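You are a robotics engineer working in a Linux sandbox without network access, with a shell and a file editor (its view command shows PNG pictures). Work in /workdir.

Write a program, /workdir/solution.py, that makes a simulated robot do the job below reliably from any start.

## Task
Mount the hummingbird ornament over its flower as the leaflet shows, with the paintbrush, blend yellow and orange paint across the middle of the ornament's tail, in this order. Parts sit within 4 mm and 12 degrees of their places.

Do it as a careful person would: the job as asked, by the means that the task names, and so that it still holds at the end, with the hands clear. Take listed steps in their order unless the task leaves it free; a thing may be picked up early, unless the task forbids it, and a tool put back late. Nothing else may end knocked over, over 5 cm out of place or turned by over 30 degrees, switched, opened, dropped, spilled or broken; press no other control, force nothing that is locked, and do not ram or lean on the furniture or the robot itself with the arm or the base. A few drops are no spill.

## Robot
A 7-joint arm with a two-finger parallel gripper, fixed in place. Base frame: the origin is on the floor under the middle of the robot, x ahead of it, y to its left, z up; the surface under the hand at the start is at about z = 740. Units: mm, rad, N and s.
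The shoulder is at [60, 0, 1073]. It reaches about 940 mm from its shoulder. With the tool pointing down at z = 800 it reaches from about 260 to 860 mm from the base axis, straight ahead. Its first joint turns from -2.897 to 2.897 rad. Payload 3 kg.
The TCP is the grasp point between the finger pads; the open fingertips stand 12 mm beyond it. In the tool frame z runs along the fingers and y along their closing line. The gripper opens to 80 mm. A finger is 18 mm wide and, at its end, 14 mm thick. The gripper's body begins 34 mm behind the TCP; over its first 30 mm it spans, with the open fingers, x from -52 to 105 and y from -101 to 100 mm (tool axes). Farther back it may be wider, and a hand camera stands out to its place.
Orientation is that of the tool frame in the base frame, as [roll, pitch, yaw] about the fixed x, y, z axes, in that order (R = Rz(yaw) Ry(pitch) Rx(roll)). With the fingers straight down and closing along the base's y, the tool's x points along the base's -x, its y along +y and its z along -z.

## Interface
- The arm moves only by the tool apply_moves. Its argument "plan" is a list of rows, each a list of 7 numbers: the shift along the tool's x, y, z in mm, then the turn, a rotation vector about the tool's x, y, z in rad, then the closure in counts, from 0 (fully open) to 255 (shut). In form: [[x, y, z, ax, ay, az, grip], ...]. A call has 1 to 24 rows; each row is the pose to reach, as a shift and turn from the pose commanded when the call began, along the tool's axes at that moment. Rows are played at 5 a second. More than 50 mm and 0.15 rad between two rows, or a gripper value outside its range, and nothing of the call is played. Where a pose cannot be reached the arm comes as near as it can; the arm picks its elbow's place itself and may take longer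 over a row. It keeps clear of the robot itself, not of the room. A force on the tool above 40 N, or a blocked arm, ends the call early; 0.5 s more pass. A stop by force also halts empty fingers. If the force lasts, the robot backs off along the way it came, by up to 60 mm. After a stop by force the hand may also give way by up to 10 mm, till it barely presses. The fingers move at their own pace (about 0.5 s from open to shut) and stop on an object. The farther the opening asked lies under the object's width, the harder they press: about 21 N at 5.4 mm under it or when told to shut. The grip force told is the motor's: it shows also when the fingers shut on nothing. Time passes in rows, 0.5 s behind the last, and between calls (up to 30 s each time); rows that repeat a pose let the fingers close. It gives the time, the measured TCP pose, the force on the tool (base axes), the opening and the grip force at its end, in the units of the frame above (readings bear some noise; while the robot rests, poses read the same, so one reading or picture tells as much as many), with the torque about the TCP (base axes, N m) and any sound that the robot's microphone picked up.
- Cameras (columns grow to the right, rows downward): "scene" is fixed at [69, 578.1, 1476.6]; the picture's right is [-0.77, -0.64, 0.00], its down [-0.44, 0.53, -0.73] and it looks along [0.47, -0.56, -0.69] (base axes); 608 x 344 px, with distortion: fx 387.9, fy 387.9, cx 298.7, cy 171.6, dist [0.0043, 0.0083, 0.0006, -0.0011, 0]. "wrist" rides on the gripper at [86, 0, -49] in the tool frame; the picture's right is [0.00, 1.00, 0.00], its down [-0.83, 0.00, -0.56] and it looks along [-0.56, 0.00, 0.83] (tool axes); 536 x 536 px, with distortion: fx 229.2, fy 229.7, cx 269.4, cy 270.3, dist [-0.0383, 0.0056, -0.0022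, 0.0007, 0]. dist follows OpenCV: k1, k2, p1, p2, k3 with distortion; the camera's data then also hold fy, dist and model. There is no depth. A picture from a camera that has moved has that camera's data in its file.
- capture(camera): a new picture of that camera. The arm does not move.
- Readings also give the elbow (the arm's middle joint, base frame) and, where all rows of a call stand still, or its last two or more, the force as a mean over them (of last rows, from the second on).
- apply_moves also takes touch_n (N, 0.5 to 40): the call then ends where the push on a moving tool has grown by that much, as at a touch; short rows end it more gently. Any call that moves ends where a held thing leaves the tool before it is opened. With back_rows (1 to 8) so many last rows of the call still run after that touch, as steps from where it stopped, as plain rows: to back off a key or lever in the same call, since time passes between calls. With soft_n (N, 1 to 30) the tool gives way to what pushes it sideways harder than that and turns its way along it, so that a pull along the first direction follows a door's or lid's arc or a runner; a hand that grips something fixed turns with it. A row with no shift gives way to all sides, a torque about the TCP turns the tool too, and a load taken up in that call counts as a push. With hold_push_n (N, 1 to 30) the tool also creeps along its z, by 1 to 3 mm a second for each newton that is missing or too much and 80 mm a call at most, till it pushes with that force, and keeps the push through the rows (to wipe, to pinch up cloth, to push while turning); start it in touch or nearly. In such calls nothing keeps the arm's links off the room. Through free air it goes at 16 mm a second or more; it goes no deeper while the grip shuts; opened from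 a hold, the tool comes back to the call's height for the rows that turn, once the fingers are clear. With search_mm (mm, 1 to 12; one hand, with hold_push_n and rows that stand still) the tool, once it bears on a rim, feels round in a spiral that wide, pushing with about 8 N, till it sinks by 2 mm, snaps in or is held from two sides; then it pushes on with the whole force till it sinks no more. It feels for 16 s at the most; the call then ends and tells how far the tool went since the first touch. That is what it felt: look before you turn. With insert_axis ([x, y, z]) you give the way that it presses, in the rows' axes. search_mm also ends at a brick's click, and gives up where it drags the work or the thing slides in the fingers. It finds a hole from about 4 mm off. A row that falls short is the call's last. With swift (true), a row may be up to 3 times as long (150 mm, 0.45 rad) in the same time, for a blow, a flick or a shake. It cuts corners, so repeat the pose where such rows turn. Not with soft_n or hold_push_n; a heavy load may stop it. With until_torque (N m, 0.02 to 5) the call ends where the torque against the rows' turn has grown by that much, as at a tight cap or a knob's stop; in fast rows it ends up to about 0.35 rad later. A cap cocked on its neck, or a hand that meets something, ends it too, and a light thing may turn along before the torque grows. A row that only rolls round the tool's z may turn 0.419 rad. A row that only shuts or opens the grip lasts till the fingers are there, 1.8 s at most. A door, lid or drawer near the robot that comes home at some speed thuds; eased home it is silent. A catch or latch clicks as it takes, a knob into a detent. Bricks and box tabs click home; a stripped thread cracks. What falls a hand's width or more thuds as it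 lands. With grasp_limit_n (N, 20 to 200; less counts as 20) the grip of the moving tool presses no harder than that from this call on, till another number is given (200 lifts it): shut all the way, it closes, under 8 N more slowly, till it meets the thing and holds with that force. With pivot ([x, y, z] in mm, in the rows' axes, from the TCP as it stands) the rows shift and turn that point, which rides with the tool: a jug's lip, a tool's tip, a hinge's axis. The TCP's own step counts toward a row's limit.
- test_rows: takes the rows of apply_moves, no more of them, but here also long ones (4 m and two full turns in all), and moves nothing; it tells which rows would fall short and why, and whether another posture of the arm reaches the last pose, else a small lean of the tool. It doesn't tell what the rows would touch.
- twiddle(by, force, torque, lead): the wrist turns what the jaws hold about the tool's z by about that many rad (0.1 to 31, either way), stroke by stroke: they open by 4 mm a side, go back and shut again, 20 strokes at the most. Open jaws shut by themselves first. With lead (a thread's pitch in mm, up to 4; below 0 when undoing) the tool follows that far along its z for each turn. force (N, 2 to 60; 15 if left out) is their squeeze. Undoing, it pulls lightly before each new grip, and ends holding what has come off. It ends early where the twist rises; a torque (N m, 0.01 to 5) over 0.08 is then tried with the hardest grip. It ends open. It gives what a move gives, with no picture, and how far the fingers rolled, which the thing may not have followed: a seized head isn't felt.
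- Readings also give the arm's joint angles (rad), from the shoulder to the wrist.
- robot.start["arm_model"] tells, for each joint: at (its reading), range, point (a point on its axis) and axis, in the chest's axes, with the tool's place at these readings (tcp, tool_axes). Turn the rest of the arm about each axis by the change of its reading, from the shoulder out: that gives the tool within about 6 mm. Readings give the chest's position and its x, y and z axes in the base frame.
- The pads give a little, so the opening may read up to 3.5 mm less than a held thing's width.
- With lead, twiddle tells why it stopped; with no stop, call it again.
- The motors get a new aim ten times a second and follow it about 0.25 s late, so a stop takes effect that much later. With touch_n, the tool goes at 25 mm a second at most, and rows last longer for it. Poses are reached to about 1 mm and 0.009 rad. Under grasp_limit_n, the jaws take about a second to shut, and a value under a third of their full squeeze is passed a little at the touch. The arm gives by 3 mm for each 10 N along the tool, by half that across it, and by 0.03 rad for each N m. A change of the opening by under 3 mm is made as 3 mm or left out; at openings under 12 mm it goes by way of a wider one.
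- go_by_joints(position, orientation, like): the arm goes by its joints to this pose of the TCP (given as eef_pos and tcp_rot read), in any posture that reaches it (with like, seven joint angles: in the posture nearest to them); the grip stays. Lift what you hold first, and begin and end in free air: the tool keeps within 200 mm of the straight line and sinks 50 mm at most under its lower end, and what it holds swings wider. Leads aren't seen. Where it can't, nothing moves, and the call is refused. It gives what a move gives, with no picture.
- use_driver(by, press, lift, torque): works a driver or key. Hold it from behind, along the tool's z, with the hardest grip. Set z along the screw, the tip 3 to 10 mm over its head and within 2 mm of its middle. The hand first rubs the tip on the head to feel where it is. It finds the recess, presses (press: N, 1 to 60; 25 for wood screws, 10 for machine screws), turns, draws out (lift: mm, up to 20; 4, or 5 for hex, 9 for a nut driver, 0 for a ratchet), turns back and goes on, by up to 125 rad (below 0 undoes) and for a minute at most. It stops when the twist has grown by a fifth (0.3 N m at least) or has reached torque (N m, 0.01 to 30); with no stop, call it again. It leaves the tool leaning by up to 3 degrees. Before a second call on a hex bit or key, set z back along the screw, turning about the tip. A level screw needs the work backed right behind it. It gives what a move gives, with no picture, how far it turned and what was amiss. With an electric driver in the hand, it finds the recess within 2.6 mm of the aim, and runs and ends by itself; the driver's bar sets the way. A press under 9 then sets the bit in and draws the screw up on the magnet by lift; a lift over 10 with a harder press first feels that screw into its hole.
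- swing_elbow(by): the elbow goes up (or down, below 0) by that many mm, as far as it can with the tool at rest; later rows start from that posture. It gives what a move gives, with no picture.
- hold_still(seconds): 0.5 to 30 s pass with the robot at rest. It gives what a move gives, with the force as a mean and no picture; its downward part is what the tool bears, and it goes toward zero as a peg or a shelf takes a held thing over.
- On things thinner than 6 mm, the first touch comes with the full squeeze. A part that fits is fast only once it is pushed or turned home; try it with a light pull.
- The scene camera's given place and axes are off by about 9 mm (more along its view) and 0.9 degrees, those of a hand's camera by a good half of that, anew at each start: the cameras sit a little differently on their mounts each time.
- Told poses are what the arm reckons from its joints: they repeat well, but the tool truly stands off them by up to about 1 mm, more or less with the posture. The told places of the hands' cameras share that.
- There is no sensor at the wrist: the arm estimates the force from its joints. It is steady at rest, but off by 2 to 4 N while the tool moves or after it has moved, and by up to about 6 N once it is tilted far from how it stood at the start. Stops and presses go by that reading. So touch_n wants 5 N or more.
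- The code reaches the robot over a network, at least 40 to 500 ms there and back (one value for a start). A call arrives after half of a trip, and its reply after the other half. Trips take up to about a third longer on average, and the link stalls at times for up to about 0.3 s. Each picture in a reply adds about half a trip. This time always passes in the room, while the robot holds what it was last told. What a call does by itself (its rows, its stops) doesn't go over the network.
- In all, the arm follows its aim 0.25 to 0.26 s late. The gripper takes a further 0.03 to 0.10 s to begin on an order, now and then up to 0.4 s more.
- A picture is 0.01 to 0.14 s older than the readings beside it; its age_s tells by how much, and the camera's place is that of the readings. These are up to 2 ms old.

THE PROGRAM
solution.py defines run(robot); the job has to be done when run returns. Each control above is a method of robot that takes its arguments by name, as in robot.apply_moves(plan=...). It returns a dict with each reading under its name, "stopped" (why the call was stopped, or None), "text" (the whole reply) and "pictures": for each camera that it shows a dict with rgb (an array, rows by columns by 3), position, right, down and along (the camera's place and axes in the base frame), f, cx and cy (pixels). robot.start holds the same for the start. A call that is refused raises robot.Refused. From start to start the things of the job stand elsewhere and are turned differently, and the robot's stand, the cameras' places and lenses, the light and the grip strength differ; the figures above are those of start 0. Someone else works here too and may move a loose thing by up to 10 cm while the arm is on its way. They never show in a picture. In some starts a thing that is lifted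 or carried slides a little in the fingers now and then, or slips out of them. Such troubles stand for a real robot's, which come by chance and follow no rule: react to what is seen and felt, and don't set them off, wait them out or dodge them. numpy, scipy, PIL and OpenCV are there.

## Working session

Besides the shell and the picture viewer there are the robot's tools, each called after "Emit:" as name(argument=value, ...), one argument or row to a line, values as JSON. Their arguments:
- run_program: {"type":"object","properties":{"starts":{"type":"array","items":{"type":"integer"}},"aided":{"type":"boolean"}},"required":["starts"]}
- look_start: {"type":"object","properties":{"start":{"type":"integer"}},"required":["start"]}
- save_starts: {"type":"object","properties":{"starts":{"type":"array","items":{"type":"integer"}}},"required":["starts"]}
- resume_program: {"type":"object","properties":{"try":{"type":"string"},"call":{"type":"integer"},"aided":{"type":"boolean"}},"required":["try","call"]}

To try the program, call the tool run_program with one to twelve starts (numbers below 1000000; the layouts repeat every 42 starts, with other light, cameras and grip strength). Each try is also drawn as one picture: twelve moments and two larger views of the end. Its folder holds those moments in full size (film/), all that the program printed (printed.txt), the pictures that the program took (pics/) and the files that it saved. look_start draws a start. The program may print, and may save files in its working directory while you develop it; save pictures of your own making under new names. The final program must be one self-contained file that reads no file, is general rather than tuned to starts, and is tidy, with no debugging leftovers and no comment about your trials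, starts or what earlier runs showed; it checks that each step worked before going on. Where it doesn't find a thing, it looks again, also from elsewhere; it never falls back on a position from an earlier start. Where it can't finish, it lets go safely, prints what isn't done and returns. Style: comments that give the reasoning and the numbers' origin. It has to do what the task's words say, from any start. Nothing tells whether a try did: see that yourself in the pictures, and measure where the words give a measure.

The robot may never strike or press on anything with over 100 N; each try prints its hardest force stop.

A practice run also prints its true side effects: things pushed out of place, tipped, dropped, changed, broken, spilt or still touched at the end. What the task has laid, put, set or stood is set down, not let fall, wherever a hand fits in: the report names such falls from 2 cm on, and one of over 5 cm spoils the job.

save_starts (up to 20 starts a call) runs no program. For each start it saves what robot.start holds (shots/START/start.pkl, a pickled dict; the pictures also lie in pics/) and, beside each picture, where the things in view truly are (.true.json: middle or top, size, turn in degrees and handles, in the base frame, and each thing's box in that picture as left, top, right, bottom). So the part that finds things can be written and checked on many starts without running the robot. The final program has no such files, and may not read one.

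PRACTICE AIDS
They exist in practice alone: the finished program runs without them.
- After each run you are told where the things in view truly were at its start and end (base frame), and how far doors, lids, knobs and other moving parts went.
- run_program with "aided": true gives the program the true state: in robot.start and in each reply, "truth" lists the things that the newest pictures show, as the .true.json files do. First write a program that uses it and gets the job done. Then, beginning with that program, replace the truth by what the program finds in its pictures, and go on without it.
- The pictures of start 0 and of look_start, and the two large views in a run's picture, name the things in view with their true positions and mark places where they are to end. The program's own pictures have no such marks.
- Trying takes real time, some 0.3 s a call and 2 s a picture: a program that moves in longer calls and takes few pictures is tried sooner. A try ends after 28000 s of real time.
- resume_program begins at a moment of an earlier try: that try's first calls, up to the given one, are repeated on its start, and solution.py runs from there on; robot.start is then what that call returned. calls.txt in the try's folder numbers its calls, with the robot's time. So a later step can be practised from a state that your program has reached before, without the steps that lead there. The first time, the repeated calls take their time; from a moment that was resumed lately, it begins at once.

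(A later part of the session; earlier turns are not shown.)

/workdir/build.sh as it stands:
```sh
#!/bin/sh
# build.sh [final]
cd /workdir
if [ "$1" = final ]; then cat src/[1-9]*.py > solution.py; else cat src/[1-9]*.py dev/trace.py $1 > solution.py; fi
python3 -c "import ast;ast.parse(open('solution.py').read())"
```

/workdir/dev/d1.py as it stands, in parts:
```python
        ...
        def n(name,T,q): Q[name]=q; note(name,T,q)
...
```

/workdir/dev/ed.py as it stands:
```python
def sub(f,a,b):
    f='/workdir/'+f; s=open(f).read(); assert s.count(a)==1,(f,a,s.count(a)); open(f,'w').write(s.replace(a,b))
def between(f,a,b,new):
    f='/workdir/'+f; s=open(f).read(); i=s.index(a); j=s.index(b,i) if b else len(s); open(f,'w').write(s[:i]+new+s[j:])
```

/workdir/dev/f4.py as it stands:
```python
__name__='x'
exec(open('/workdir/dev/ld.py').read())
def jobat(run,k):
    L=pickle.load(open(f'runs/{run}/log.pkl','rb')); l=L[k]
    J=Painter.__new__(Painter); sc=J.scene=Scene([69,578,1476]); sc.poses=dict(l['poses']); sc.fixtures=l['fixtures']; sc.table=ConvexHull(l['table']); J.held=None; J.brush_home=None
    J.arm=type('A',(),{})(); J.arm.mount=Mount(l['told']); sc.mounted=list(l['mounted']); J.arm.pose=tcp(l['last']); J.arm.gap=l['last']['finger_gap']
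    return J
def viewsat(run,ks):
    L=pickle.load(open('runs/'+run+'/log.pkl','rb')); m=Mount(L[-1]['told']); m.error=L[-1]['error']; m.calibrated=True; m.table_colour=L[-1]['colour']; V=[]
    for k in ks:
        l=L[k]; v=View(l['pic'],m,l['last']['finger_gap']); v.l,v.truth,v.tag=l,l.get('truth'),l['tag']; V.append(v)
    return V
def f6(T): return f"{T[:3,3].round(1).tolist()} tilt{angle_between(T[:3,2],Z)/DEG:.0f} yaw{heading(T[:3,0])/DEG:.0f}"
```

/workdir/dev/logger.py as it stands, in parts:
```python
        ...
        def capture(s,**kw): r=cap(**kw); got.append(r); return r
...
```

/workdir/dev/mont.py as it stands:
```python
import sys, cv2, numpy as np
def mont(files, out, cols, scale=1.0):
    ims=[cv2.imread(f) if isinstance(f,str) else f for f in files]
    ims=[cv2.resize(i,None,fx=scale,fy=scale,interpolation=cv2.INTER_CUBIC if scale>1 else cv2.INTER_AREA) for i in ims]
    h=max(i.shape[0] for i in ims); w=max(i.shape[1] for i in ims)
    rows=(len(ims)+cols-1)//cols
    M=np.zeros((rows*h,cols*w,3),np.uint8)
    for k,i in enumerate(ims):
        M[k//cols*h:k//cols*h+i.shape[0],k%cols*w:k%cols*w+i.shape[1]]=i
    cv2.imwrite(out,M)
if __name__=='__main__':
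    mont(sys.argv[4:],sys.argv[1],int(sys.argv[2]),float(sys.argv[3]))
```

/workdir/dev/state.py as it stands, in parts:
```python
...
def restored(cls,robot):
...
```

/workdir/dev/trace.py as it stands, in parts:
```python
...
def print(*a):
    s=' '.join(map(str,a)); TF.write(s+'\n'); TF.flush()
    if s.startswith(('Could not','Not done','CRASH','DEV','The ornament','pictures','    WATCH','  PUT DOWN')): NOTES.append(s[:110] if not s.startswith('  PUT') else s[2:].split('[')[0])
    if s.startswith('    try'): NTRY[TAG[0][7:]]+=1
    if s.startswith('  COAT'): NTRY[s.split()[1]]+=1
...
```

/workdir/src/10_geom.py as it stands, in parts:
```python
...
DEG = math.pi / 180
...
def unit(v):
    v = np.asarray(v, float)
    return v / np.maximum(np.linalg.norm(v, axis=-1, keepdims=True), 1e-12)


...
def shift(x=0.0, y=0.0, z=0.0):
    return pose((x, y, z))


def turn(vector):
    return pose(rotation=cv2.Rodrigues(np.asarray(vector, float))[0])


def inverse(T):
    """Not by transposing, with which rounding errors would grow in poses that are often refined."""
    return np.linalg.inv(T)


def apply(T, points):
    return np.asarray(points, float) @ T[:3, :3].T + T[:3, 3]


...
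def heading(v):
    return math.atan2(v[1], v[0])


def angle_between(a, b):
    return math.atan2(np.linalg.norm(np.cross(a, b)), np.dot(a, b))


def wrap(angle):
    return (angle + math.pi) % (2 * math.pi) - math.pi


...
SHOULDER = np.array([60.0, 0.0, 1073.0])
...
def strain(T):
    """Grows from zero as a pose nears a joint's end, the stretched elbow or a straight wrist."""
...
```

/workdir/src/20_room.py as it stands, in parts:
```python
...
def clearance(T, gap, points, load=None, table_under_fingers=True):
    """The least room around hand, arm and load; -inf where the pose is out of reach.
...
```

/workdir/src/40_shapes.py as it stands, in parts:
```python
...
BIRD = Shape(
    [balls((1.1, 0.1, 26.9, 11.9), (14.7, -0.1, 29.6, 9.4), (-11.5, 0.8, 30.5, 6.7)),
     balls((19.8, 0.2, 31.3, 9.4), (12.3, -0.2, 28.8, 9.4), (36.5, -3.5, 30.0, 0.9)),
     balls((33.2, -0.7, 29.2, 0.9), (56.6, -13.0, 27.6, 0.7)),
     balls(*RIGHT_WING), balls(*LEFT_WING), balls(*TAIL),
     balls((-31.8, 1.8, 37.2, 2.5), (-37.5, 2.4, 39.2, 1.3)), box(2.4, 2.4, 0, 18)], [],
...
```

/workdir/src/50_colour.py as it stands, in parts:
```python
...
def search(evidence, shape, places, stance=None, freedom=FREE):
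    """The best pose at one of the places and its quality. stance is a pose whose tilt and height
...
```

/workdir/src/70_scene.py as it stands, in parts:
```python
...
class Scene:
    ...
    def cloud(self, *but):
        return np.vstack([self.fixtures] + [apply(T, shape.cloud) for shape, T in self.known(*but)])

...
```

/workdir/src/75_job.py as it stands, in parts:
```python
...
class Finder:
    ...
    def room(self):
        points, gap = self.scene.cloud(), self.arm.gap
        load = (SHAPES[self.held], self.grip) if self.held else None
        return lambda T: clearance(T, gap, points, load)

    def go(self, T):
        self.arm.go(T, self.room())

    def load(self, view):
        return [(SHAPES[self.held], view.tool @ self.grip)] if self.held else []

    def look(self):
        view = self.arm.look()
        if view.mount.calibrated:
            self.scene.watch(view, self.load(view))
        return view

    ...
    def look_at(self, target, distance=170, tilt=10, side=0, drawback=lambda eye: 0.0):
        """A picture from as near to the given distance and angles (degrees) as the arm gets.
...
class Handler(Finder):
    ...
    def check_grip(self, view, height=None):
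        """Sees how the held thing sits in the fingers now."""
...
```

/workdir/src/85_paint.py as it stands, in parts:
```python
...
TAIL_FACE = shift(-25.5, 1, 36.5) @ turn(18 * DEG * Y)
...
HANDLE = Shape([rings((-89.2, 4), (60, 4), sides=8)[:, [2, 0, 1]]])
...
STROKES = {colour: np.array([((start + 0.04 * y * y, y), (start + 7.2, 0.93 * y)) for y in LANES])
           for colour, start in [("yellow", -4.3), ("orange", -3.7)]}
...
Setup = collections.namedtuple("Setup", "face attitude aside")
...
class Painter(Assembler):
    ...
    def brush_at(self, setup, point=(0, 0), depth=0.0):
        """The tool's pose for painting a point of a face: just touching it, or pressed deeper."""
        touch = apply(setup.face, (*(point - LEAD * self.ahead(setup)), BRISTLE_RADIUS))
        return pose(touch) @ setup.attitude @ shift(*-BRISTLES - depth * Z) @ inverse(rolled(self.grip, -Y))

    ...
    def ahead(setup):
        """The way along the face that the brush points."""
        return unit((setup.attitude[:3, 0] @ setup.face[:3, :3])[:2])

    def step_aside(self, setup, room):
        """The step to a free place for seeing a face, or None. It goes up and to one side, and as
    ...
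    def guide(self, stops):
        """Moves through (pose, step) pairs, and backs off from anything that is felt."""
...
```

View /workdir/dev/b.png

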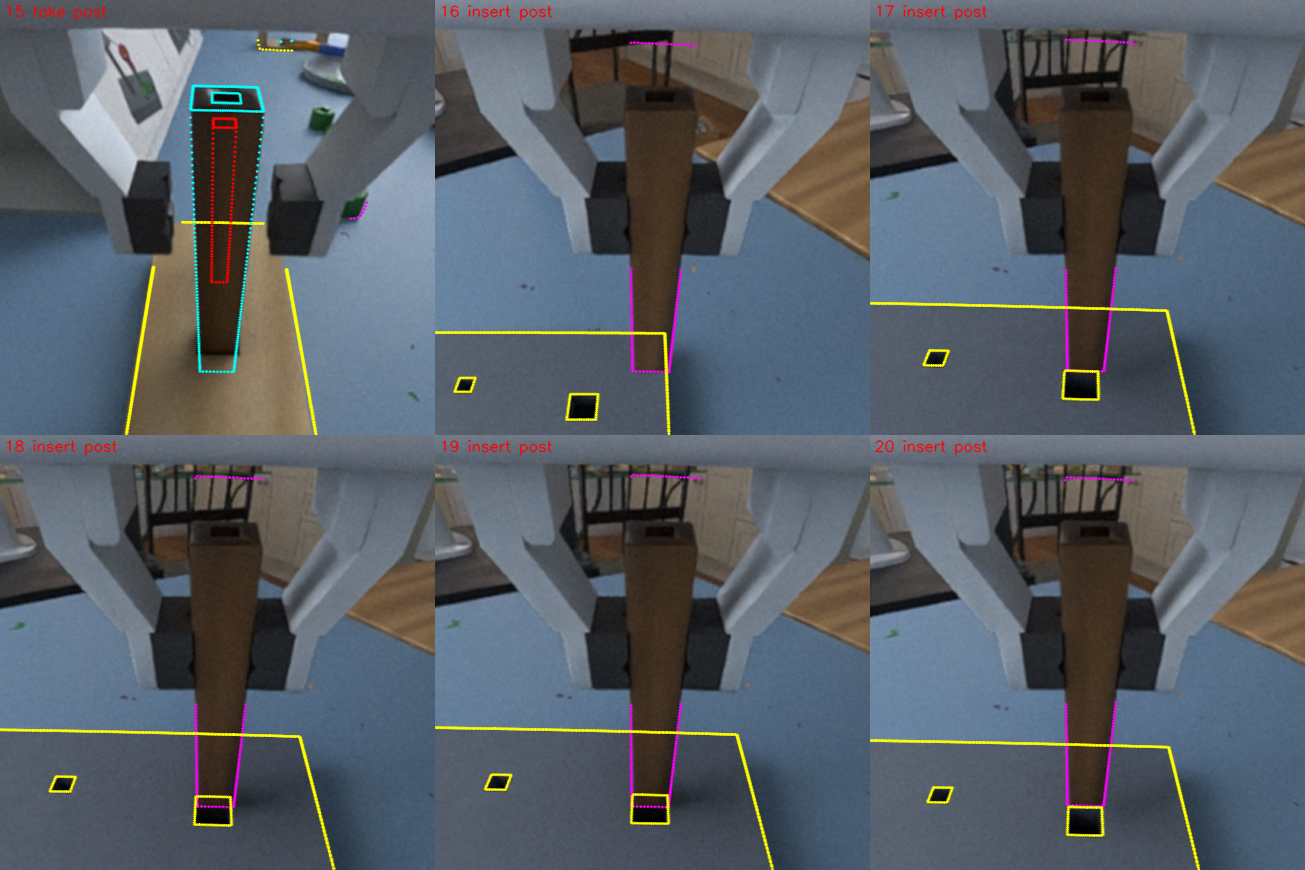

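View /workdir/dev/a.png

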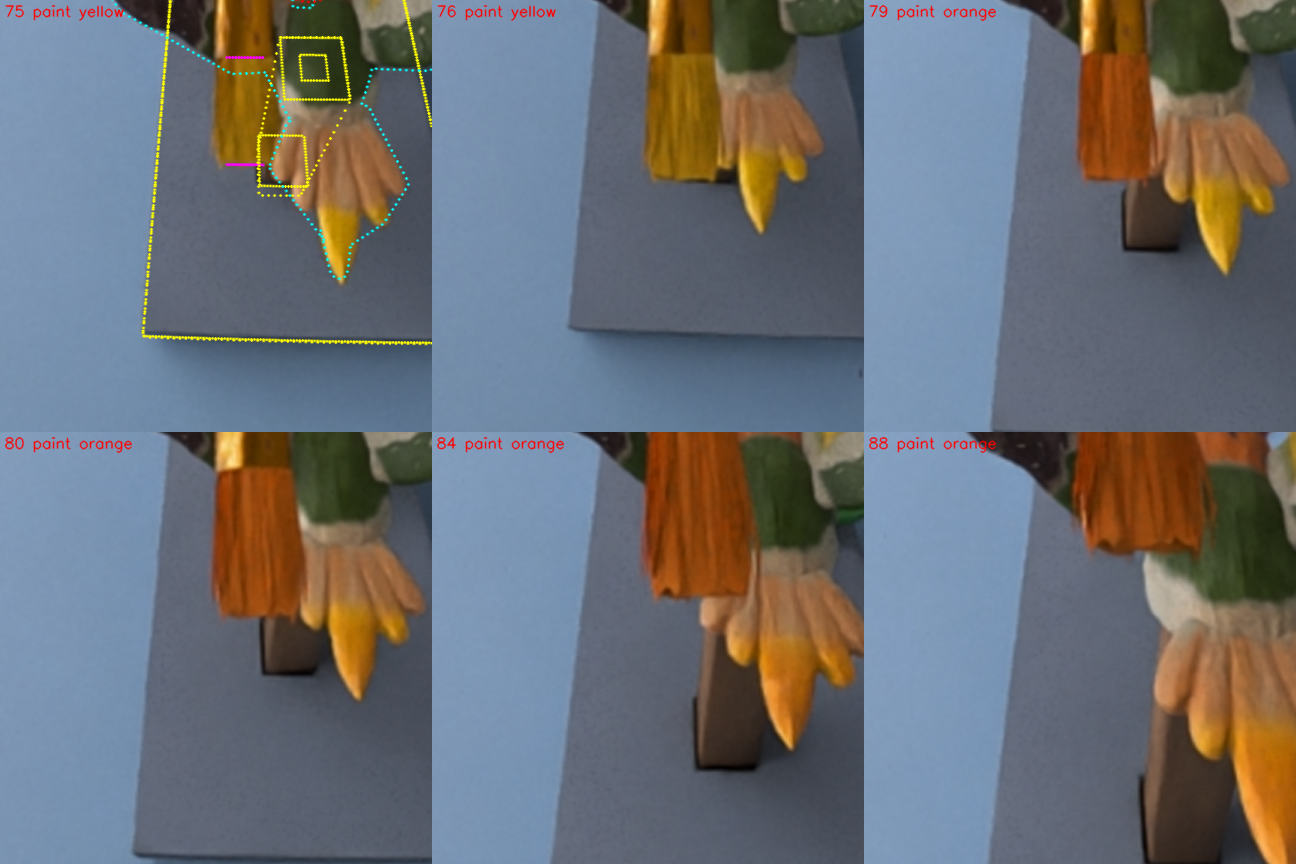

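```bash
cd /workdir && cat dev/q3.py; sed -n 84,140p runs/028_start164/trace.txt | cut -c1-150; python3 dev/q3.py 028_start164,028_start165,028_start75,028_start130,028_start133 3 2>&1 | tail -3
```

```text
__name__='x'
exec(open('/workdir/dev/v3.py').read())
ims=[]
for run in sys.argv[1].split(','):
    V=load2(run); ks=[int(m) for m in re.findall(r'tints p(\d+)',open(f'runs/{run}/trace.txt').read())]+[int(m) for m in re.findall(r'TAILPIC (\d+)',open(f'runs/{run}/trace.txt').read())]
    for k in ks[:int(sys.argv[2])]+ks[-1:]:
        v=V[k]; T=v.l['poses']['bird']; face=T@TAIL_FACE
        st,en=np.swapaxes(STROKES['yellow']*(0.9,0.88),0,1); P=apply(face,np.linspace(st,en,8)@[X,Y])
        r,g,b=np.moveaxis(sample(v.image,v.project(P)),-1,0); hue=(g-b)/np.maximum(r-b,10)
        a,bb,_=[sample(np.float32(c),v.project(P)) for c in chroma(v)]
        print(run[-4:],k,'hue',(100*np.percentile(hue,50,0)).round().astype(int).tolist(),'Y',(-20*np.median(bb,0)).round().astype(int).tolist(),'O',(140*np.median(a,0)).round().astype(int).tolist())
        Q=grid(np.arange(-42,-12,0.19),np.arange(-14,16,0.19),0); Q[:,2]=36.3-(Q[:,0]+25)*math.tan(18*DEG)
        im=sample(v.rgb,v.project(apply(T,Q)),cv2.INTER_CUBIC).reshape(158,158,3).copy()
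        for p in apply(TAIL_FACE,np.linspace(st,en,8)[[0,-1]].reshape(-1,2)@[X,Y]): cv2.circle(im,(int((p[1]+14)/0.19),int((p[0]+42)/0.19)),1,(0,0,255),-1)
        cv2.putText(im,f'{run[-2:]}:{k}',(2,12),0,0.45,(255,0,0)); ims.append(im)
while len(ims)%8: ims.append(0*ims[0])
cv2.imwrite('dev/a.png',np.vstack([np.hstack(ims[i:i+8]) for i in range(0,len(ims),8)])[...,::-1])
    sight bird p60 0.90 [0.16, 0.36, -1.14] [-0.2, -0.6, 1.0] truth d[0.2, 1.3, -0.2] yaw-150.0 tilt0 z[816.0, 882.0]
      off 1.3 1.2
PAINT yellow # 169
    sight bird p61 0.87 [0.02, 0.16, -1.06] [-0.4, -0.4, 1.3] truth d[0.1, 1.3, -0.1] yaw-150.0 tilt0 z[816.0, 882.0]
      off 1.2 1.4
    sight flower p62 0.89 [0.56, -0.04, -0.21] [1.7, -0.2, 0.0] truth d[0.5, 0.4, 0.2] yaw119.0 tilt2 z[799.0, 831.0]
      off 0.2 1.7
    sight upper leaf p63 0.88 [0.21, 0.91, -0.86] [-0.5, 0.5, -0.8] truth d[1.0, 0.0, 0.5] yaw119.0 tilt7 z[768.0, 788.0]
      off 1.0 1.0
    sight lower leaf p64 0.78 [0.04, 0.3, 0.57] [-0.6, 0.5, 1.5] truth d[2.4, 0.8, 0.9] yaw-150.0 tilt0 z[760.0, 773.0]
      off 0.6 1.7
    sight bird p66 0.78 [0.43, 0.51, -0.52] [0.3, -0.9, 0.1] truth d[-0.1, 1.4, 0.5] yaw-150.0 tilt0 z[816.0, 882.0]
found dish p68 [671.0, 313.0, 744.0] tilt 0 truth d[-0.6, 0.6, -0.5] yaw41.0 tilt0 z[740.0, 749.0]
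found brush p70 [719.0, 280.0, 754.0] tilt 0 truth d[-0.4, 0.7, 0.3] yaw74.0 tilt4 z[748.0, 759.0]
  take brush #185 at [7.6, 0.0, 6.6] z [0.34, 0.0, -0.94] y [0.0, -1.0, 0.0]
    #192 1 {'grasp_limit_n': 25.0} -> z760.7 gap9.0 F[2.8, -0.3, 0.3] 
  hover #195 brush dir in face [-0.85, -0.02, -0.53] strain 0.0 aside [-10.0, 11.0, 18.0]
    grip p73 q0.94 [-0.7, 0.1] 1.2 truth d[0.0, 1.1, 0.1] yaw-140.0 tilt32 z[757.0, 860.0] 
    grip p74 q0.95 [-0.1, -0.0] 1.2 truth d[0.2, 0.5, -0.3] yaw-140.0 tilt32 z[758.0, 860.0] 
  hover #202 brush dir in face [-0.74, -0.02, -0.67] strain 0.0 aside [8.0, -13.0, 18.0]
    grip p75 q0.98 [0.3, -0.3] -0.6 truth d[0.3, 0.9, 0.3] yaw30.0 tilt26 z[864.0, 951.0] 
    tints p75 [0.0, 0.0, 0.0, 0.0, 0.0, 0.0, 0.0] nan 0
    grip p76 q0.97 [-0.7, -0.2] 7.0 truth d[0.3, 0.7, 1.0] yaw30.0 tilt18 z[875.0, 940.0] 
    tints p76 [1.3, 1.2, 1.3, -3.8, -4.4, 1.3, 1.1] nan 12
  COAT yellow 0 thin 0
PAINT orange # 215
  hover #217 brush dir in face [0.8, -0.27, -0.53] strain 0.0 aside [-5.0, 14.0, 18.0]
    grip p77 q0.97 [0.0, -0.0] 0.1 truth d[0.6, 1.2, 0.6] yaw20.0 tilt32 z[757.0, 860.0] 
    grip p78 q0.97 [0.0, -0.2] 0.3 truth d[1.0, 1.2, 0.7] yaw20.0 tilt32 z[756.0, 859.0] 
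  hover #223 brush dir in face [-0.74, -0.02, -0.67] strain 0.0 aside [7.0, -13.0, 18.0]
    grip p79 q0.97 [0.0, -0.1] -0.2 truth d[0.9, 1.0, 0.8] yaw30.0 tilt25 z[865.0, 950.0] 
    tints p79 [0.0, 0.0, 0.0, -4.5, 0.0, 0.0, 0.0] nan 8
    grip p80 q0.89 [-0.8, 0.0] 7.8 truth d[0.5, 0.7, 0.9] yaw30.0 tilt16 z[876.0, 936.0] 
    tints p80 [0.8, 1.0, 0.6, -4.7, -0.2, 0.5, -0.1] nan 10
  COAT orange 0 thin 4
  hover #237 brush dir in face [0.76, -0.12, -0.64] strain 0.0 aside [14.0, -9.0, 18.0]
    grip p81 q0.94 [-0.0, 0.3] 0.5 truth d[1.3, 1.6, -0.3] yaw30.0 tilt40 z[757.0, 880.0] 
    grip p82 q0.91 [-0.2, 0.7] 0.5 truth d[1.0, 0.9, -0.2] yaw30.0 tilt39 z[758.0, 878.0] 
  hover #243 brush dir in face [-0.74, -0.02, -0.67] strain 0.0 aside [7.0, -13.0, 18.0]
    grip p83 q0.86 [0.1, -0.6] 0.2 truth d[1.3, 0.5, 0.9] yaw30.0 tilt25 z[866.0, 950.0] 
    tints p83 [0.9, 0.9, 0.7, -4.7, -0.3, 0.4, -0.1] nan 12
    grip p84 q0.78 [-0.9, -0.4] 7.4 truth d[1.2, 1.0, 0.8] yaw30.0 tilt16 z[877.0, 937.0] 
    tints p84 [1.4, -9.0, 1.2, -4.4, -1.0, -9.0, -0.2] nan 19
  COAT orange 1 thin 2
  hover #256 brush dir in face [0.84, -0.13, -0.53] strain 0.0 aside [14.0, -9.0, 18.0]
    grip p85 q0.87 [-0.0, -0.1] -0.0 truth d[0.5, 1.3, 0.8] yaw29.0 tilt31 z[756.0, 858.0] 
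    grip p86 q0.86 [-0.0, 0.1] 0.1 truth d[0.4, 1.2, 0.3] yaw30.0 tilt31 z[758.0, 858.0] 
  hover #262 brush dir in face [-0.74, -0.02, -0.67] strain 0.0 aside [7.0, -13.0, 18.0]
    grip p87 q0.77 [-0.0, -0.1] -0.1 truth d[1.2, 1.3, 0.9] yaw30.0 tilt24 z[866.0, 949.0] 
    tints p87 [1.5, -9.0, 1.3, -4.4, -1.0, -9.0, -0.1] nan 19
    grip p88 q0.68 [-0.6, 0.4] 7.4 truth d[1.2, 1.3, 0.6] yaw30.0 tilt17 z[875.0, 937.0] 
    tints p88 [1.6, 1.7, 1.4, -4.0, -0.4, 1.9, -0.2] nan 8
  COAT orange 2 thin 2
  PUT DOWN brush #275 [225.0, 500.0, 752.0] [0.0, 0.0, 0.0]
    grip p89 q0.83 [-0.3, -0.5] -0.8 truth d[0.3, -0.2, 0.7] yaw0.0 tilt0 z[776.0, 787.0] 
Could not put the brush back: the brush cannot be put back as it is held.
found brush p91 [225.0, 500.0, 745.0] tilt 2 truth d[0.5, 0.4, 0.1] yaw-1.0 tilt2 z[737.0, 752.0]
t133 104 hue [69, 69, 70, 68, 70, 68, 70] Y [46, 42, 49, 38, 57, 36, 50] O [74, 74, 74, 75, 75, 73, 74]
t133 107 hue [67, 68, 69, 67, 70, 70, 68] Y [35, 39, 45, 35, 51, 43, 43] O [74, 74, 74, 75, 74, 72, 75]
t133 123 hue [56, 56, 56, 56, 56, 59, 58] Y [50, 44, 50, 41, 47, 38, 42] O [103, 99, 103, 99, 102, 91, 95]
```

View /workdir/dev/a.png

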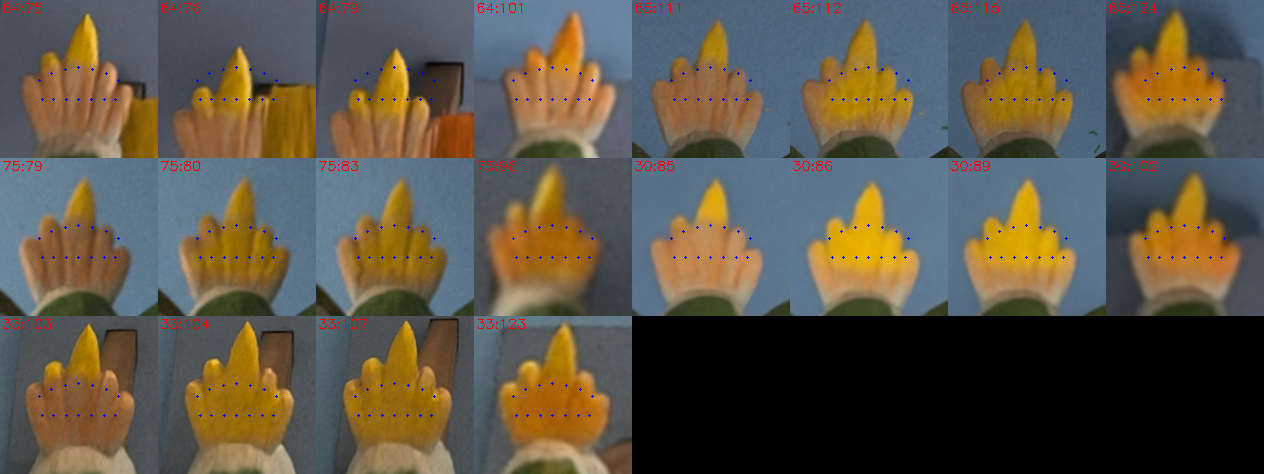

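```bash
cd /workdir && python3 dev/v3.py 028_start164 65r,75r,76r,80r,88r,101r 268 0.82 3 268; cp dev/a.png dev/b.png; grep TAILPIC runs/028_start164/trace.txt
```

```text
TAILPIC 101
```

View /workdir/dev/b.png

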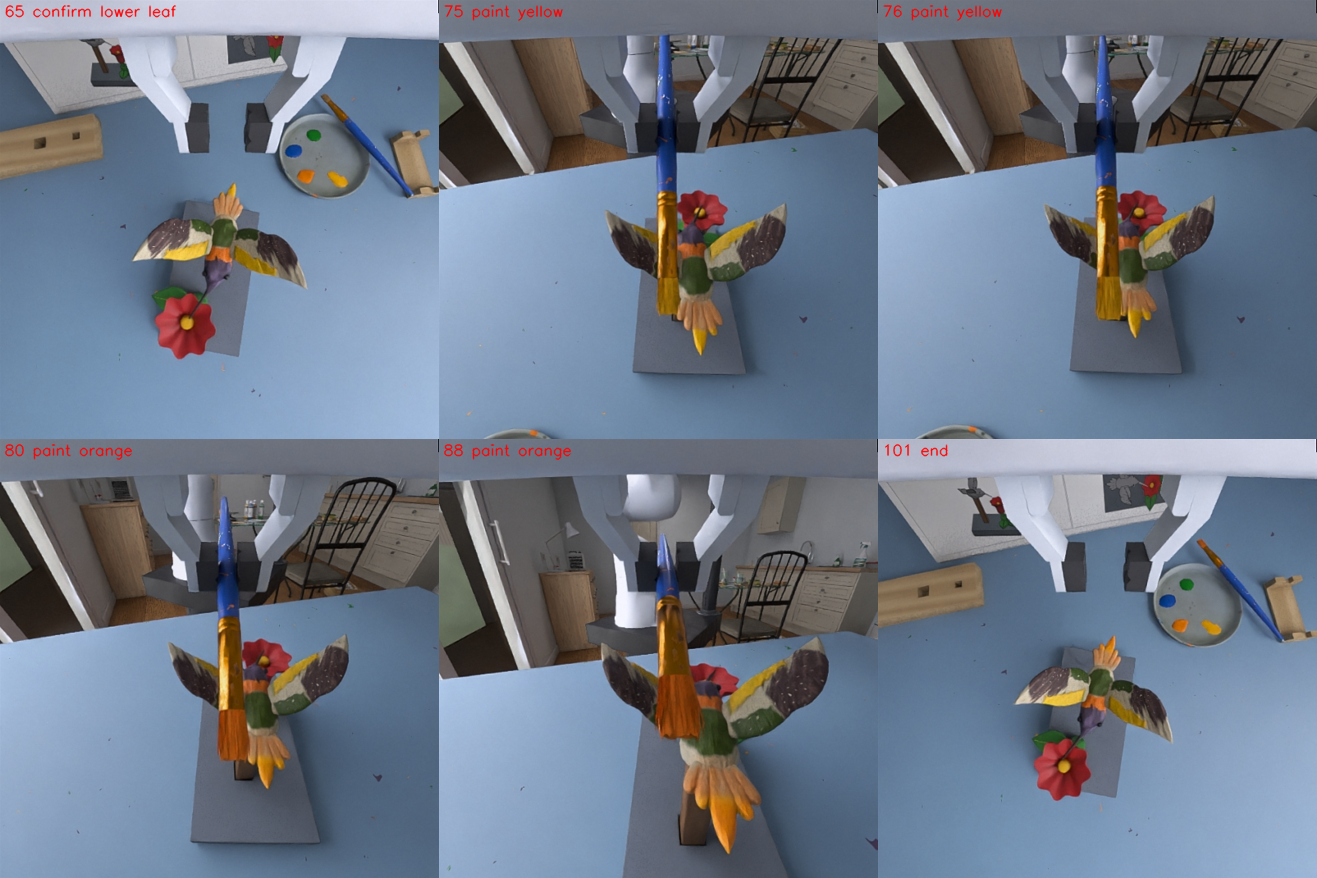

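```bash
cd /workdir && cat > dev/g2.py <<'E'
exec(open('/workdir/dev/ld.py').read())
L=pickle.load(open('runs/028_start164/log.pkl','rb'))
for k in [66,70,73,74,75,76,77,78,79,80,83,84,87,88,101]:
    l=L[k]; t={x['name']:x for x in l['truth']}
    print(k,l['n'],[(n[:5],t[n]['centre'],t[n]['yaw'],t[n]['tilt']) for n in('slate plinth','hummingbird ornament') if n in t],'believed',apply(l['poses']['bird'],BIRD.middle).round(1),l['last']['contact_force'])
E
python3 dev/g2.py; cat runs/028_start164/printed.txt | cut -c1-600;  sed -n 140,175p runs/028_start164/trace.txt | cut -c1-150
```

```text
66 177 [('slate', [456.0, 335.0, 750.0], -151.0, 0), ('hummi', [483.0, 341.0, 849.0], -150.0, 0)] believed [482.6 342.6 849.9] [0.3, -0.4, 0.4]
70 185 [('slate', [456.0, 335.0, 750.0], -151.0, 0), ('hummi', [483.0, 341.0, 849.0], -150.0, 0)] believed [482.9 342.4 849.5] [2.1, -0.8, 0.7]
73 197 [('slate', [456.0, 335.0, 750.0], -151.0, 0), ('hummi', [483.0, 341.0, 849.0], -150.0, 0)] believed [482.9 342.4 849.5] [1.7, -0.1, 1.4]
74 200 [('slate', [456.0, 335.0, 750.0], -151.0, 0), ('hummi', [483.0, 341.0, 849.0], -150.0, 0)] believed [482.9 342.4 849.5] [0.3, -0.8, -1.0]
75 204 [('slate', [456.0, 335.0, 750.0], -151.0, 0), ('hummi', [483.0, 341.0, 849.0], -150.0, 0)] believed [482.9 342.4 849.5] [-0.7, 0.0, 0.9]
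76 215 [('slate', [456.0, 335.0, 750.0], -151.0, 0), ('hummi', [478.0, 339.0, 849.0], -150.0, 3)] believed [482.9 342.4 849.5] [0.4, 1.7, 1.8]
77 219 [('slate', [456.0, 335.0, 750.0], -151.0, 0), ('hummi', [478.0, 339.0, 849.0], -150.0, 3)] believed [482.9 342.4 849.5] [1.3, -1.5, 2.7]
78 222 [('slate', [456.0, 335.0, 750.0], -151.0, 0), ('hummi', [478.0, 339.0, 849.0], -150.0, 3)] believed [482.9 342.4 849.5] [-0.3, -1.2, 2.5]
79 225 [('slate', [456.0, 335.0, 750.0], -151.0, 0), ('hummi', [478.0, 339.0, 849.0], -150.0, 3)] believed [482.9 342.4 849.5] [1.5, 0.8, 2.7]
80 236 [('slate', [456.0, 335.0, 750.0], -151.0, 0), ('hummi', [478.0, 339.0, 849.0], -151.0, 3)] believed [482.9 342.4 849.5] [0.6, -1.1, 2.2]
83 245 [('slate', [456.0, 335.0, 750.0], -151.0, 0), ('hummi', [478.0, 339.0, 849.0], -151.0, 3)] believed [482.9 342.4 849.5] [0.4, -1.0, 2.6]
84 255 [('slate', [456.0, 335.0, 750.0], -151.0, 0), ('hummi', [478.0, 339.0, 849.0], -154.0, 3)] believed [482.9 342.4 849.5] [0.2, 0.1, 3.3]
87 264 [('slate', [456.0, 335.0, 750.0], -151.0, 0), ('hummi', [478.0, 339.0, 849.0], -154.0, 3)] believed [482.9 342.4 849.5] [0.0, -0.5, 5.1]
88 275 [('slate', [456.0, 335.0, 750.0], -151.0, 0), ('hummi', [483.0, 342.0, 849.0], -155.0, 0)] believed [482.9 342.4 849.5] [0.0, -0.8, 4.6]
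101 311 [('slate', [456.0, 335.0, 750.0], -151.0, 0), ('hummi', [483.0, 342.0, 849.0], -155.0, 0)] believed [482.  342.  849.9] [0.0, -0.7, 3.1]
PUT DOWN brush #275  | Could not put the brush back: the brush cannot be put back as it is held. | PUT DOWN brush #292  | The ornament is mounted and its tail painted. | pictures 103 real 935 robot 702.1 {'post': 1, 'stem': 1, 'lower leaf': 1, 'upper leaf': 1, 'flower': 1, 'bird': 1, 'yellow': 1, 'orange': 3} FINAL flow 3.6 t3 orna 0.0 t0 l2 2.5 t7
found brush p91 [225.0, 500.0, 745.0] tilt 2 truth d[0.5, 0.4, 0.1] yaw-1.0 tilt2 z[737.0, 752.0]
  take brush #285 at [6.2, 0.0, 10.3] z [0.34, 0.0, -0.94] y [0.0, -1.0, 0.0]
    #291 1 {'grasp_limit_n': 25.0} -> z755.6 gap8.7 F[0.5, 0.0, 0.2] 
  PUT DOWN brush #292 [718.57, 279.57, 754.31] [-0.2, 0.3, 73.5]
    grip p94 q0.83 [-0.3, -0.2] 0.6 truth d[0.7, 0.8, -0.2] yaw73.0 tilt0 z[778.0, 789.0] 
    #298 18 {'touch_n': 5.5} -> z764.8 gap8.7 F[2.4, 0.6, 1.7] stopped in row 18: the force on the tool changed by as much as was ask
found brush p96 [719.0, 280.0, 755.0] tilt 2 truth d[-0.3, 0.7, 0.6] yaw73.0 tilt2 z[746.0, 762.0]
    sight bird p97 0.91 [0.37, 0.14, -0.77] [0.3, -2.3, -3.4] truth d[-0.6, 0.9, 0.5] yaw-155.0 tilt0 z[816.0, 883.0]
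      off 1.3 4.1
    sight flower p98 0.87 [0.1, -0.62, 0.83] [2.6, -0.7, 0.2] truth d[1.0, -0.2, 1.2] yaw119.0 tilt3 z[799.0, 831.0]
      off 1.1 2.7
    sight upper leaf p99 0.86 [-0.2, 0.32, -0.83] [-0.5, 0.0, 2.6] truth d[0.1, -1.2, 0.7] yaw119.0 tilt7 z[768.0, 788.0]
      off 0.9 2.6
    sight lower leaf p100 0.97 [0.22, 0.01, 0.5] [-0.3, -0.2, 0.1] truth d[1.3, 1.0, 1.1] yaw-151.0 tilt0 z[760.0, 773.0]
      off 0.7 0.4
TAILPIC 101
The ornament is mounted and its tail painted.
pictures 103 real 935 robot 702.1
```

```bash
cd /workdir && cat > dev/g3.py <<'E'
import sys,pickle,re,glob,numpy as np,math
for run in sorted(sum([glob.glob(f'/workdir/runs/{p}*') for p in sys.argv[1:]],[])):
    try: tr=open(run+'/trace.txt').read()
    except: continue
    hv=re.findall(r'hover #\d+ brush dir in face (\[.*?\]) strain (\S+).*\n.*grip.*\n +tints p(\d+).*\n(?:.*#.*\n)*.*grip p\d+ q\S+ \[.*?\] (\S+).*\n +tints p(\d+)',tr)
    if not hv: continue
    L=pickle.load(open(run+'/log.pkl','rb')); s=run.split('/')[-1]+' '+hv[0][0]+' '+hv[0][1]
    def b(k):
        t={x['name']:x for x in L[int(k)]['truth'] or []}; return t.get('hummingbird ornament')
    b0=b(hv[0][2])
    for h in hv:
        t=b(h[4])
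        if t and b0: s+=f" | piv{h[3]} d{np.linalg.norm(np.subtract(t['centre'],b0['centre'])):.0f} t{t['tilt']} y{t['yaw']-b0['yaw']:.0f}"
    print(s); del L
E
python3 dev/g3.py 02[3-8]
```

```text
027_start56 [-0.73, 0.0, -0.68] 0.0 | piv1.2 d1 t0 y-1 | piv0.3 d1 t0 y-1 | piv0.9 d1 t0 y-1 | piv-0.0 d1 t0 y-1
027_start73 [0.78, -0.04, -0.62] 0.0 | piv2.3 d0 t0 y-1 | piv0.7 d0 t0 y-1 | piv0.2 d0 t0 y-1
027_start74 [-0.74, 0.06, -0.68] 0.0 | piv3.7 d0 t0 y0 | piv3.7 d0 t0 y0 | piv2.3 d0 t0 y0
027_start78 [-0.74, -0.03, -0.67] 0.1 | piv6.0 d0 t0 y-1 | piv5.8 d1 t0 y-1
027_start82 [0.87, 0.02, -0.49] 0.1 | piv0.8 d1 t0 y0 | piv0.3 d1 t0 y0 | piv3.1 d1 t0 y0
027_start95 [-0.75, 0.01, -0.67] 0.0 | piv6.0 d1 t0 y0 | piv5.8 d1 t0 y-1 | piv1.8 d3 t3 y3 | piv9.4 d5 t3 y3 | piv9.4 d4 t3 y-2
028_start130 [0.75, 0.19, -0.63] 0.1 | piv1.8 d0 t0 y1 | piv1.2 d0 t0 y1 | piv0.4 d0 t0 y1
028_start133 [-0.73, 0.02, -0.68] 0.0 | piv3.2 d1 t0 y0 | piv1.9 d1 t0 y0
028_start164 [-0.74, -0.02, -0.67] 0.0 | piv7.0 d5 t3 y0 | piv7.8 d5 t3 y-1 | piv7.4 d5 t3 y-4 | piv7.4 d1 t0 y-5
028_start165 [0.85, 0.05, -0.52] 0.1 | piv2.6 d0 t0 y2 | piv0.8 d0 t0 y1
028_start75 [0.86, 0.02, -0.51] 0.0 | piv0.6 d0 t0 y0 | piv-0.2 d0 t0 y-1 | piv0.0 d0 t0 y-1
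```

```bash
cd /workdir && cat > dev/f6.py <<'E'
exec(open('/workdir/dev/f4.py').read())
for run in sys.argv[1:]:
    tr=open(f'runs/{run}/trace.txt').read(); k=int(re.search(r'tints p(\d+)',tr).group(1))
    J=jobat(run,k); L=pickle.load(open(f'runs/{run}/log.pkl','rb')); J.held='brush'; J.grip=L[k]['grip']; del L
    face=J.scene.poses['bird']@TAIL_FACE; points=J.scene.cloud(); room=J.room()
    G=inverse(J.grip); print(run,'heading-out',round(wrap(heading(face[:3,0])-heading(face[:3,3]-SHOULDER))/DEG),'r',np.linalg.norm((face[:3,3]-SHOULDER)[:2]).round(),'grip',G[:3,3].round(),G[:3,2].round(2))
    for yaw in (-90,-60,-30,0,30,60,90):
        s=''
        for pitch in (32,40,48,56):
            setup=Setup(face,turn((heading(face[:3,0])+yaw*DEG)*Z)@turn(pitch*DEG*Y),None); T=J.brush_at(setup)
            slant=angle_between(setup.attitude[:3,0],face[:3,2])/DEG-90
            c=min(clearance(T@shift(y=y),J.arm.gap,points,(HANDLE,J.grip)) for y in (0,-8,8)); r=min(room(shift(z=z)@T) for z in (18,29))
            s+=f" | sl{slant:.0f} st{strain(T):.1f} c{c:.0f} r{r:.0f} {'A' if J.step_aside(setup,room) is not None else '-'}"
        print(yaw,s)
E
python3 dev/f6.py 028_start164 028_start133 027_start78 027_start95
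```

```text
028_start164 heading-out 171 r 579.0 grip [8. 0. 7.] [ 0.3   0.   -0.95]
-90  | sl30 st0.8 c7 r13 A | sl38 stinf c-inf r12 A | sl45 stinf c-inf r-inf - | sl52 stinf c-inf r-inf -
-60  | sl22 st0.0 c20 r13 A | sl30 st0.0 c21 r13 A | sl38 st0.5 c20 r13 A | sl45 st11.4 c13 r13 A
-30  | sl17 st0.0 c17 r14 A | sl25 st0.2 c18 r14 A | sl33 st0.4 c19 r13 A | sl40 st0.7 c14 r13 A
0  | sl15 st0.2 c16 r14 A | sl23 st1.0 c17 r14 A | sl31 stinf c-inf r-inf - | sl39 stinf c-inf r-inf -
30  | sl17 st0.1 c18 r14 A | sl25 st0.7 c19 r13 A | sl33 stinf c-inf r13 A | sl41 stinf c-inf r-inf -
60  | sl23 st0.0 c19 r13 A | sl30 st0.0 c19 r13 A | sl38 st0.1 c20 r13 A | sl45 st0.1 c18 r13 A
90  | sl31 st0.0 c6 r13 A | sl38 st0.0 c7 r13 A | sl46 st0.0 c9 r13 A | sl53 st0.0 c12 r13 A
028_start133 heading-out 79 r 583.0 grip [22.  1.  8.] [ 0.03  0.   -1.  ]
-90  | sl31 st0.0 c7 r13 A | sl38 st0.0 c9 r12 A | sl46 st0.0 c10 r12 A | sl53 st0.0 c9 r13 A
-60  | sl22 st0.2 c-1 r13 A | sl30 st0.2 c-6 r8 A | sl38 st0.2 c-8 r3 A | sl45 st0.3 c-7 r-0 A
-30  | sl16 stinf c-inf r-inf - | sl24 stinf c-inf r-inf - | sl32 stinf c-inf r-inf - | sl40 stinf c-inf r-inf -
0  | sl14 stinf c-inf r-inf - | sl22 stinf c-inf r-inf - | sl30 stinf c-inf r-inf - | sl38 stinf c-inf r-inf -
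30  | sl16 st0.7 c6 r14 A | sl24 stinf c-inf r13 A | sl32 stinf c-inf r-inf - | sl39 stinf c-inf r-inf -
60  | sl21 st0.4 c6 r13 A | sl29 st0.9 c-1 r13 A | sl37 stinf c-inf r-inf - | sl44 stinf c-inf r-inf -
90  | sl30 stinf c-inf r-inf - | sl37 stinf c-inf r-inf - | sl44 stinf c-inf r-inf - | sl51 stinf c-inf r-inf -
027_start78 heading-out 83 r 407.0 grip [21.  0. 10.] [ 0.23  0.01 -0.97]
-90  | sl30 st0.0 c7 r13 A | sl37 st0.0 c9 r12 A | sl45 st0.0 c11 r12 A | sl52 st0.0 c14 r13 A
-60  | sl22 st0.5 c20 r13 A | sl30 st0.4 c16 r13 A | sl37 st0.3 c11 r13 A | sl45 st0.2 c6 r13 A
-30  | sl16 stinf c-inf r-inf - | sl24 stinf c-inf r-inf - | sl32 stinf c-inf r-inf - | sl40 st11.4 c6 r-inf A
0  | sl15 stinf c-inf r14 A | sl23 stinf c-inf r-inf - | sl31 stinf c-inf r-inf - | sl39 stinf c-inf r-inf -
30  | sl17 st0.2 c18 r14 A | sl25 st0.9 c19 r13 A | sl33 stinf c-inf r-inf - | sl40 stinf c-inf r-inf -
60  | sl23 st0.9 c20 r13 A | sl30 st1.1 c19 r13 A | sl38 st12.1 c15 r13 A | sl45 stinf c-inf r-inf -
90  | sl31 stinf c-inf r13 A | sl38 stinf c-inf r-inf - | sl46 stinf c-inf r-inf - | sl53 stinf c-inf r-inf -
027_start95 heading-out -172 r 744.0 grip [ 9. -1. 10.] [ 0.12 -0.   -0.99]
-90  | sl29 st0.1 c7 r13 A | sl37 st0.3 c8 r13 A | sl44 st0.7 c11 r13 A | sl52 st11.2 c14 r13 A
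-60  | sl22 st0.0 c19 r13 A | sl30 st0.0 c10 r13 A | sl37 st0.0 c1 r13 A | sl45 st0.5 c-3 r10 A
-30  | sl17 st0.0 c17 r14 A | sl25 st0.4 c10 r14 A | sl33 st0.8 c2 r13 A | sl41 st1.0 c-inf r11 A
0  | sl15 st0.1 c16 r14 A | sl23 st0.8 c17 r14 A | sl31 stinf c-inf r-inf - | sl39 stinf c-inf r-inf -
30  | sl18 st0.0 c18 r14 A | sl26 st0.0 c14 r13 A | sl33 st0.1 c6 r13 A | sl41 st0.2 c2 r13 A
60  | sl23 st0.0 c19 r13 A | sl31 st0.0 c14 r13 A | sl39 st0.0 c5 r13 A | sl46 st0.1 c1 r13 A
90  | sl32 st0.0 c6 r13 A | sl39 st0.0 c7 r13 A | sl46 st0.0 c9 r13 A | sl54 st0.0 c12 r13 A
```

```bash
cd /workdir && cat dev/res.py dev/x2.py dev/drop.py; sed -n 200,206p runs/028_start164/calls.txt
```

```text
# res.py RUN CALL -> dev/state.py: what the program knew at the last picture before that call
__name__='x'
exec(open('/workdir/dev/v3.py').read())
import base64,zlib
V=load2(sys.argv[1]); call=int(sys.argv[2])
later=[v for v in V if v.l['n']>call]; l=(later[0] if later else V[-1]).l
if 'table' in V[-1].l: table,fix=V[-1].l['table'],V[-1].l['fixtures']
else:
    S=Scene((69,578,1476)); S.table=table_outline(Evidence(V[:13])); S.poses=dict(l['poses']); S.add_wall(); table,fix=S.table.points[S.table.vertices],S.fixtures
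st=dict(poses={k:T.tolist() for k,T in l['poses'].items()},mounted=l['mounted'],held=l['held'],grip=None if l['grip'] is None else l['grip'].tolist(),error=l['error'].tolist(),told=l['told'].tolist(),table=table.tolist(),fixtures=fix.round().tolist(),colour=V[0].mount.table_colour.tolist(),extra=l.get('extra'))
print('state of call',l['n'],'held',l['held'],'mounted',l['mounted'])
open('dev/state.py','w').write(f'''
import base64,zlib
STATE=pickle.loads(zlib.decompress(base64.b64decode({base64.b64encode(zlib.compress(pickle.dumps(st)))!r})))
def restored(cls,robot):
    S=STATE; robot.start=dict(robot.start); robot.start['pictures']={{'wrist':robot.r.capture(camera='wrist')['pictures']['wrist'],'scene':{{'position':(69,578,1476)}}}}
    job=cls(robot); s,m=job.scene,job.arm.mount
    s.poses={{k:np.array(T) for k,T in S['poses'].items()}}; s.mounted=S['mounted']; s.table=ConvexHull(S['table']); s.fixtures=np.array(S['fixtures'])
    m.error,m.told,m.calibrated,m.table_colour=np.array(S['error']),np.array(S['told']),True,np.array(S['colour'])
    job.arm.closure=255 if S['held'] else int(round(255*(1-min(80,job.arm.gap)/80)))
    if S['held']: job.held,job.grip=S['held'],np.array(S['grip'])
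    if S['extra']:
        for k,x in S['extra'].items(): setattr(job,k,Grasp(*x) if k=='grasp' and x else x)
    return job
''')

def _run(robot):
    job=restored(Job,robot)
    print(job.work())

# practice only: lets some parts go at a random moment, to exercise the recovery
PATIENCE=5
DRNG=[None]; DROPS=[]
_play=Arm.play
def _dplay(self,poses,origin=None,**o):
    j=JOB[0]
    if DRNG[0] is None:
        DRNG[0]=np.random.default_rng(int(np.asarray(self.robot.start['pictures']['wrist']['rgb']).sum()))
        DROPS.extend(DRNG[0].choice(list(SEATS)+['brush'],NDROP,replace=False).tolist()); print('DEV will drop',DROPS)
    if j and j.held in DROPS and len(poses)>2 and self.gap>EMPTY and DRNG[0].random()<(0.12 if j.held=='brush' else 0.35):
        if not _play(self,poses[:DRNG[0].integers(1,len(poses))],origin,**o): return False
        DROPS.remove(j.held); print(f'DEV DROP {j.held} #{self.robot.n} from',apply(self.pose@j.grip,SHAPES[j.held].middle).round().tolist())
        c=self.closure; self.closure=int(255*(1-(self.gap+7)/80)); _play(self,[self.pose]*3); self.closure=c; _play(self,[self.pose])
        return False
    return _play(self,poses,origin,**o)
Arm.play=_dplay
NDROP=3
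200 404.0 s capture
201 410.0 s apply_moves
202 411.6 s apply_moves
203 414.0 s apply_moves
204 414.1 s capture
205 419.9 s apply_moves
206 420.7 s apply_moves
```

```bash
cd /workdir && cat > /tmp/e.py <<'E'
exec(open('/workdir/dev/ed.py').read())
sub('dev/res.py',"""'scene':{{'position':(69,578,1476)}}}}""","""'scene':{{'position':(69,578,1476),'right':(-.77,-.64,0),'down':(-.44,.53,-.73),'along':(.47,-.56,-.69)}}}}""")
sub('dev/res.py',"later=[v for v in V if v.l['n']>call]","later=[v for v in V if v.l['n']>=call]")
E
python3 /tmp/e.py; python3 dev/res.py 028_start164 204; cat > dev/x3.py <<'E'

def _run(robot):
    job=restored(Job,robot); job.grasp=job.grasp._replace(opening=19); P=job.scene.poses['plinth']; B0=[None]
    def rep(txt):
        r=robot.r.capture(camera='wrist'); t={x['name']:x for x in r['truth']}; b=t['hummingbird ornament']
        if B0[0] is None: B0[0]=b
        d=(np.array(b['centre'])-B0[0]['centre'])@P[:3,:3]
        builtins.print(f"{txt} {d.round().astype(int).tolist()} t{b['tilt']} y{b['yaw']-B0[0]['yaw']:.0f} br{t['paintbrush']['tilt']}",end=' | ')
    face=job.scene.poses['bird']@TAIL_FACE
    for yaw,pitch,back in [(180,25,3.5),(0,40,0)]:
        setup=Setup(face,turn((heading(face[:3,0])+yaw*DEG)*Z)@turn(pitch*DEG*Y),None)
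        job.guide([(shift(z=30)@job.arm.pose,5)]); job.go(shift(z=40)@job.brush_at(setup)); job.check_grip(job.arm.look())
        for lane,depth in [(0,3.6),(1,4.0),(2,4.5)]:
            start,end=sorted(STROKES['yellow'][lane],key=lambda p:-p@job.ahead(setup))
            builtins.print('\n',yaw,lane,end=': ')
            job.guide([(job.brush_at(setup,start,-8),5)]); rep('up')
            for d in ([0,1.5] if lane==0 else [])+[depth]: job.guide([(job.brush_at(setup,start,d),1.5)]); rep(f'd{d}')
            for s in (0.5,1): job.guide([(job.brush_at(setup,start+s*(end-start),depth+0.45*s),1.5)]); rep(f's{s}')
            if back: end=end+back*unit(start-end); job.guide([(job.brush_at(setup,end,depth+0.45),1.5)]); rep('back')
            job.guide([(job.brush_at(setup,end,-8),3)]); rep('up')
    job.guide([(shift(z=30)@job.arm.pose,5)]); job.look_at(apply(job.scene.poses['bird'],(-24,0,36))+20*Z,150,15,0)
E
./build.sh "dev/state.py dev/x3.py"
```

```text
state of call 204 held brush mounted ['post', 'stem', 'lower leaf', 'upper leaf', 'flower', 'bird']
```

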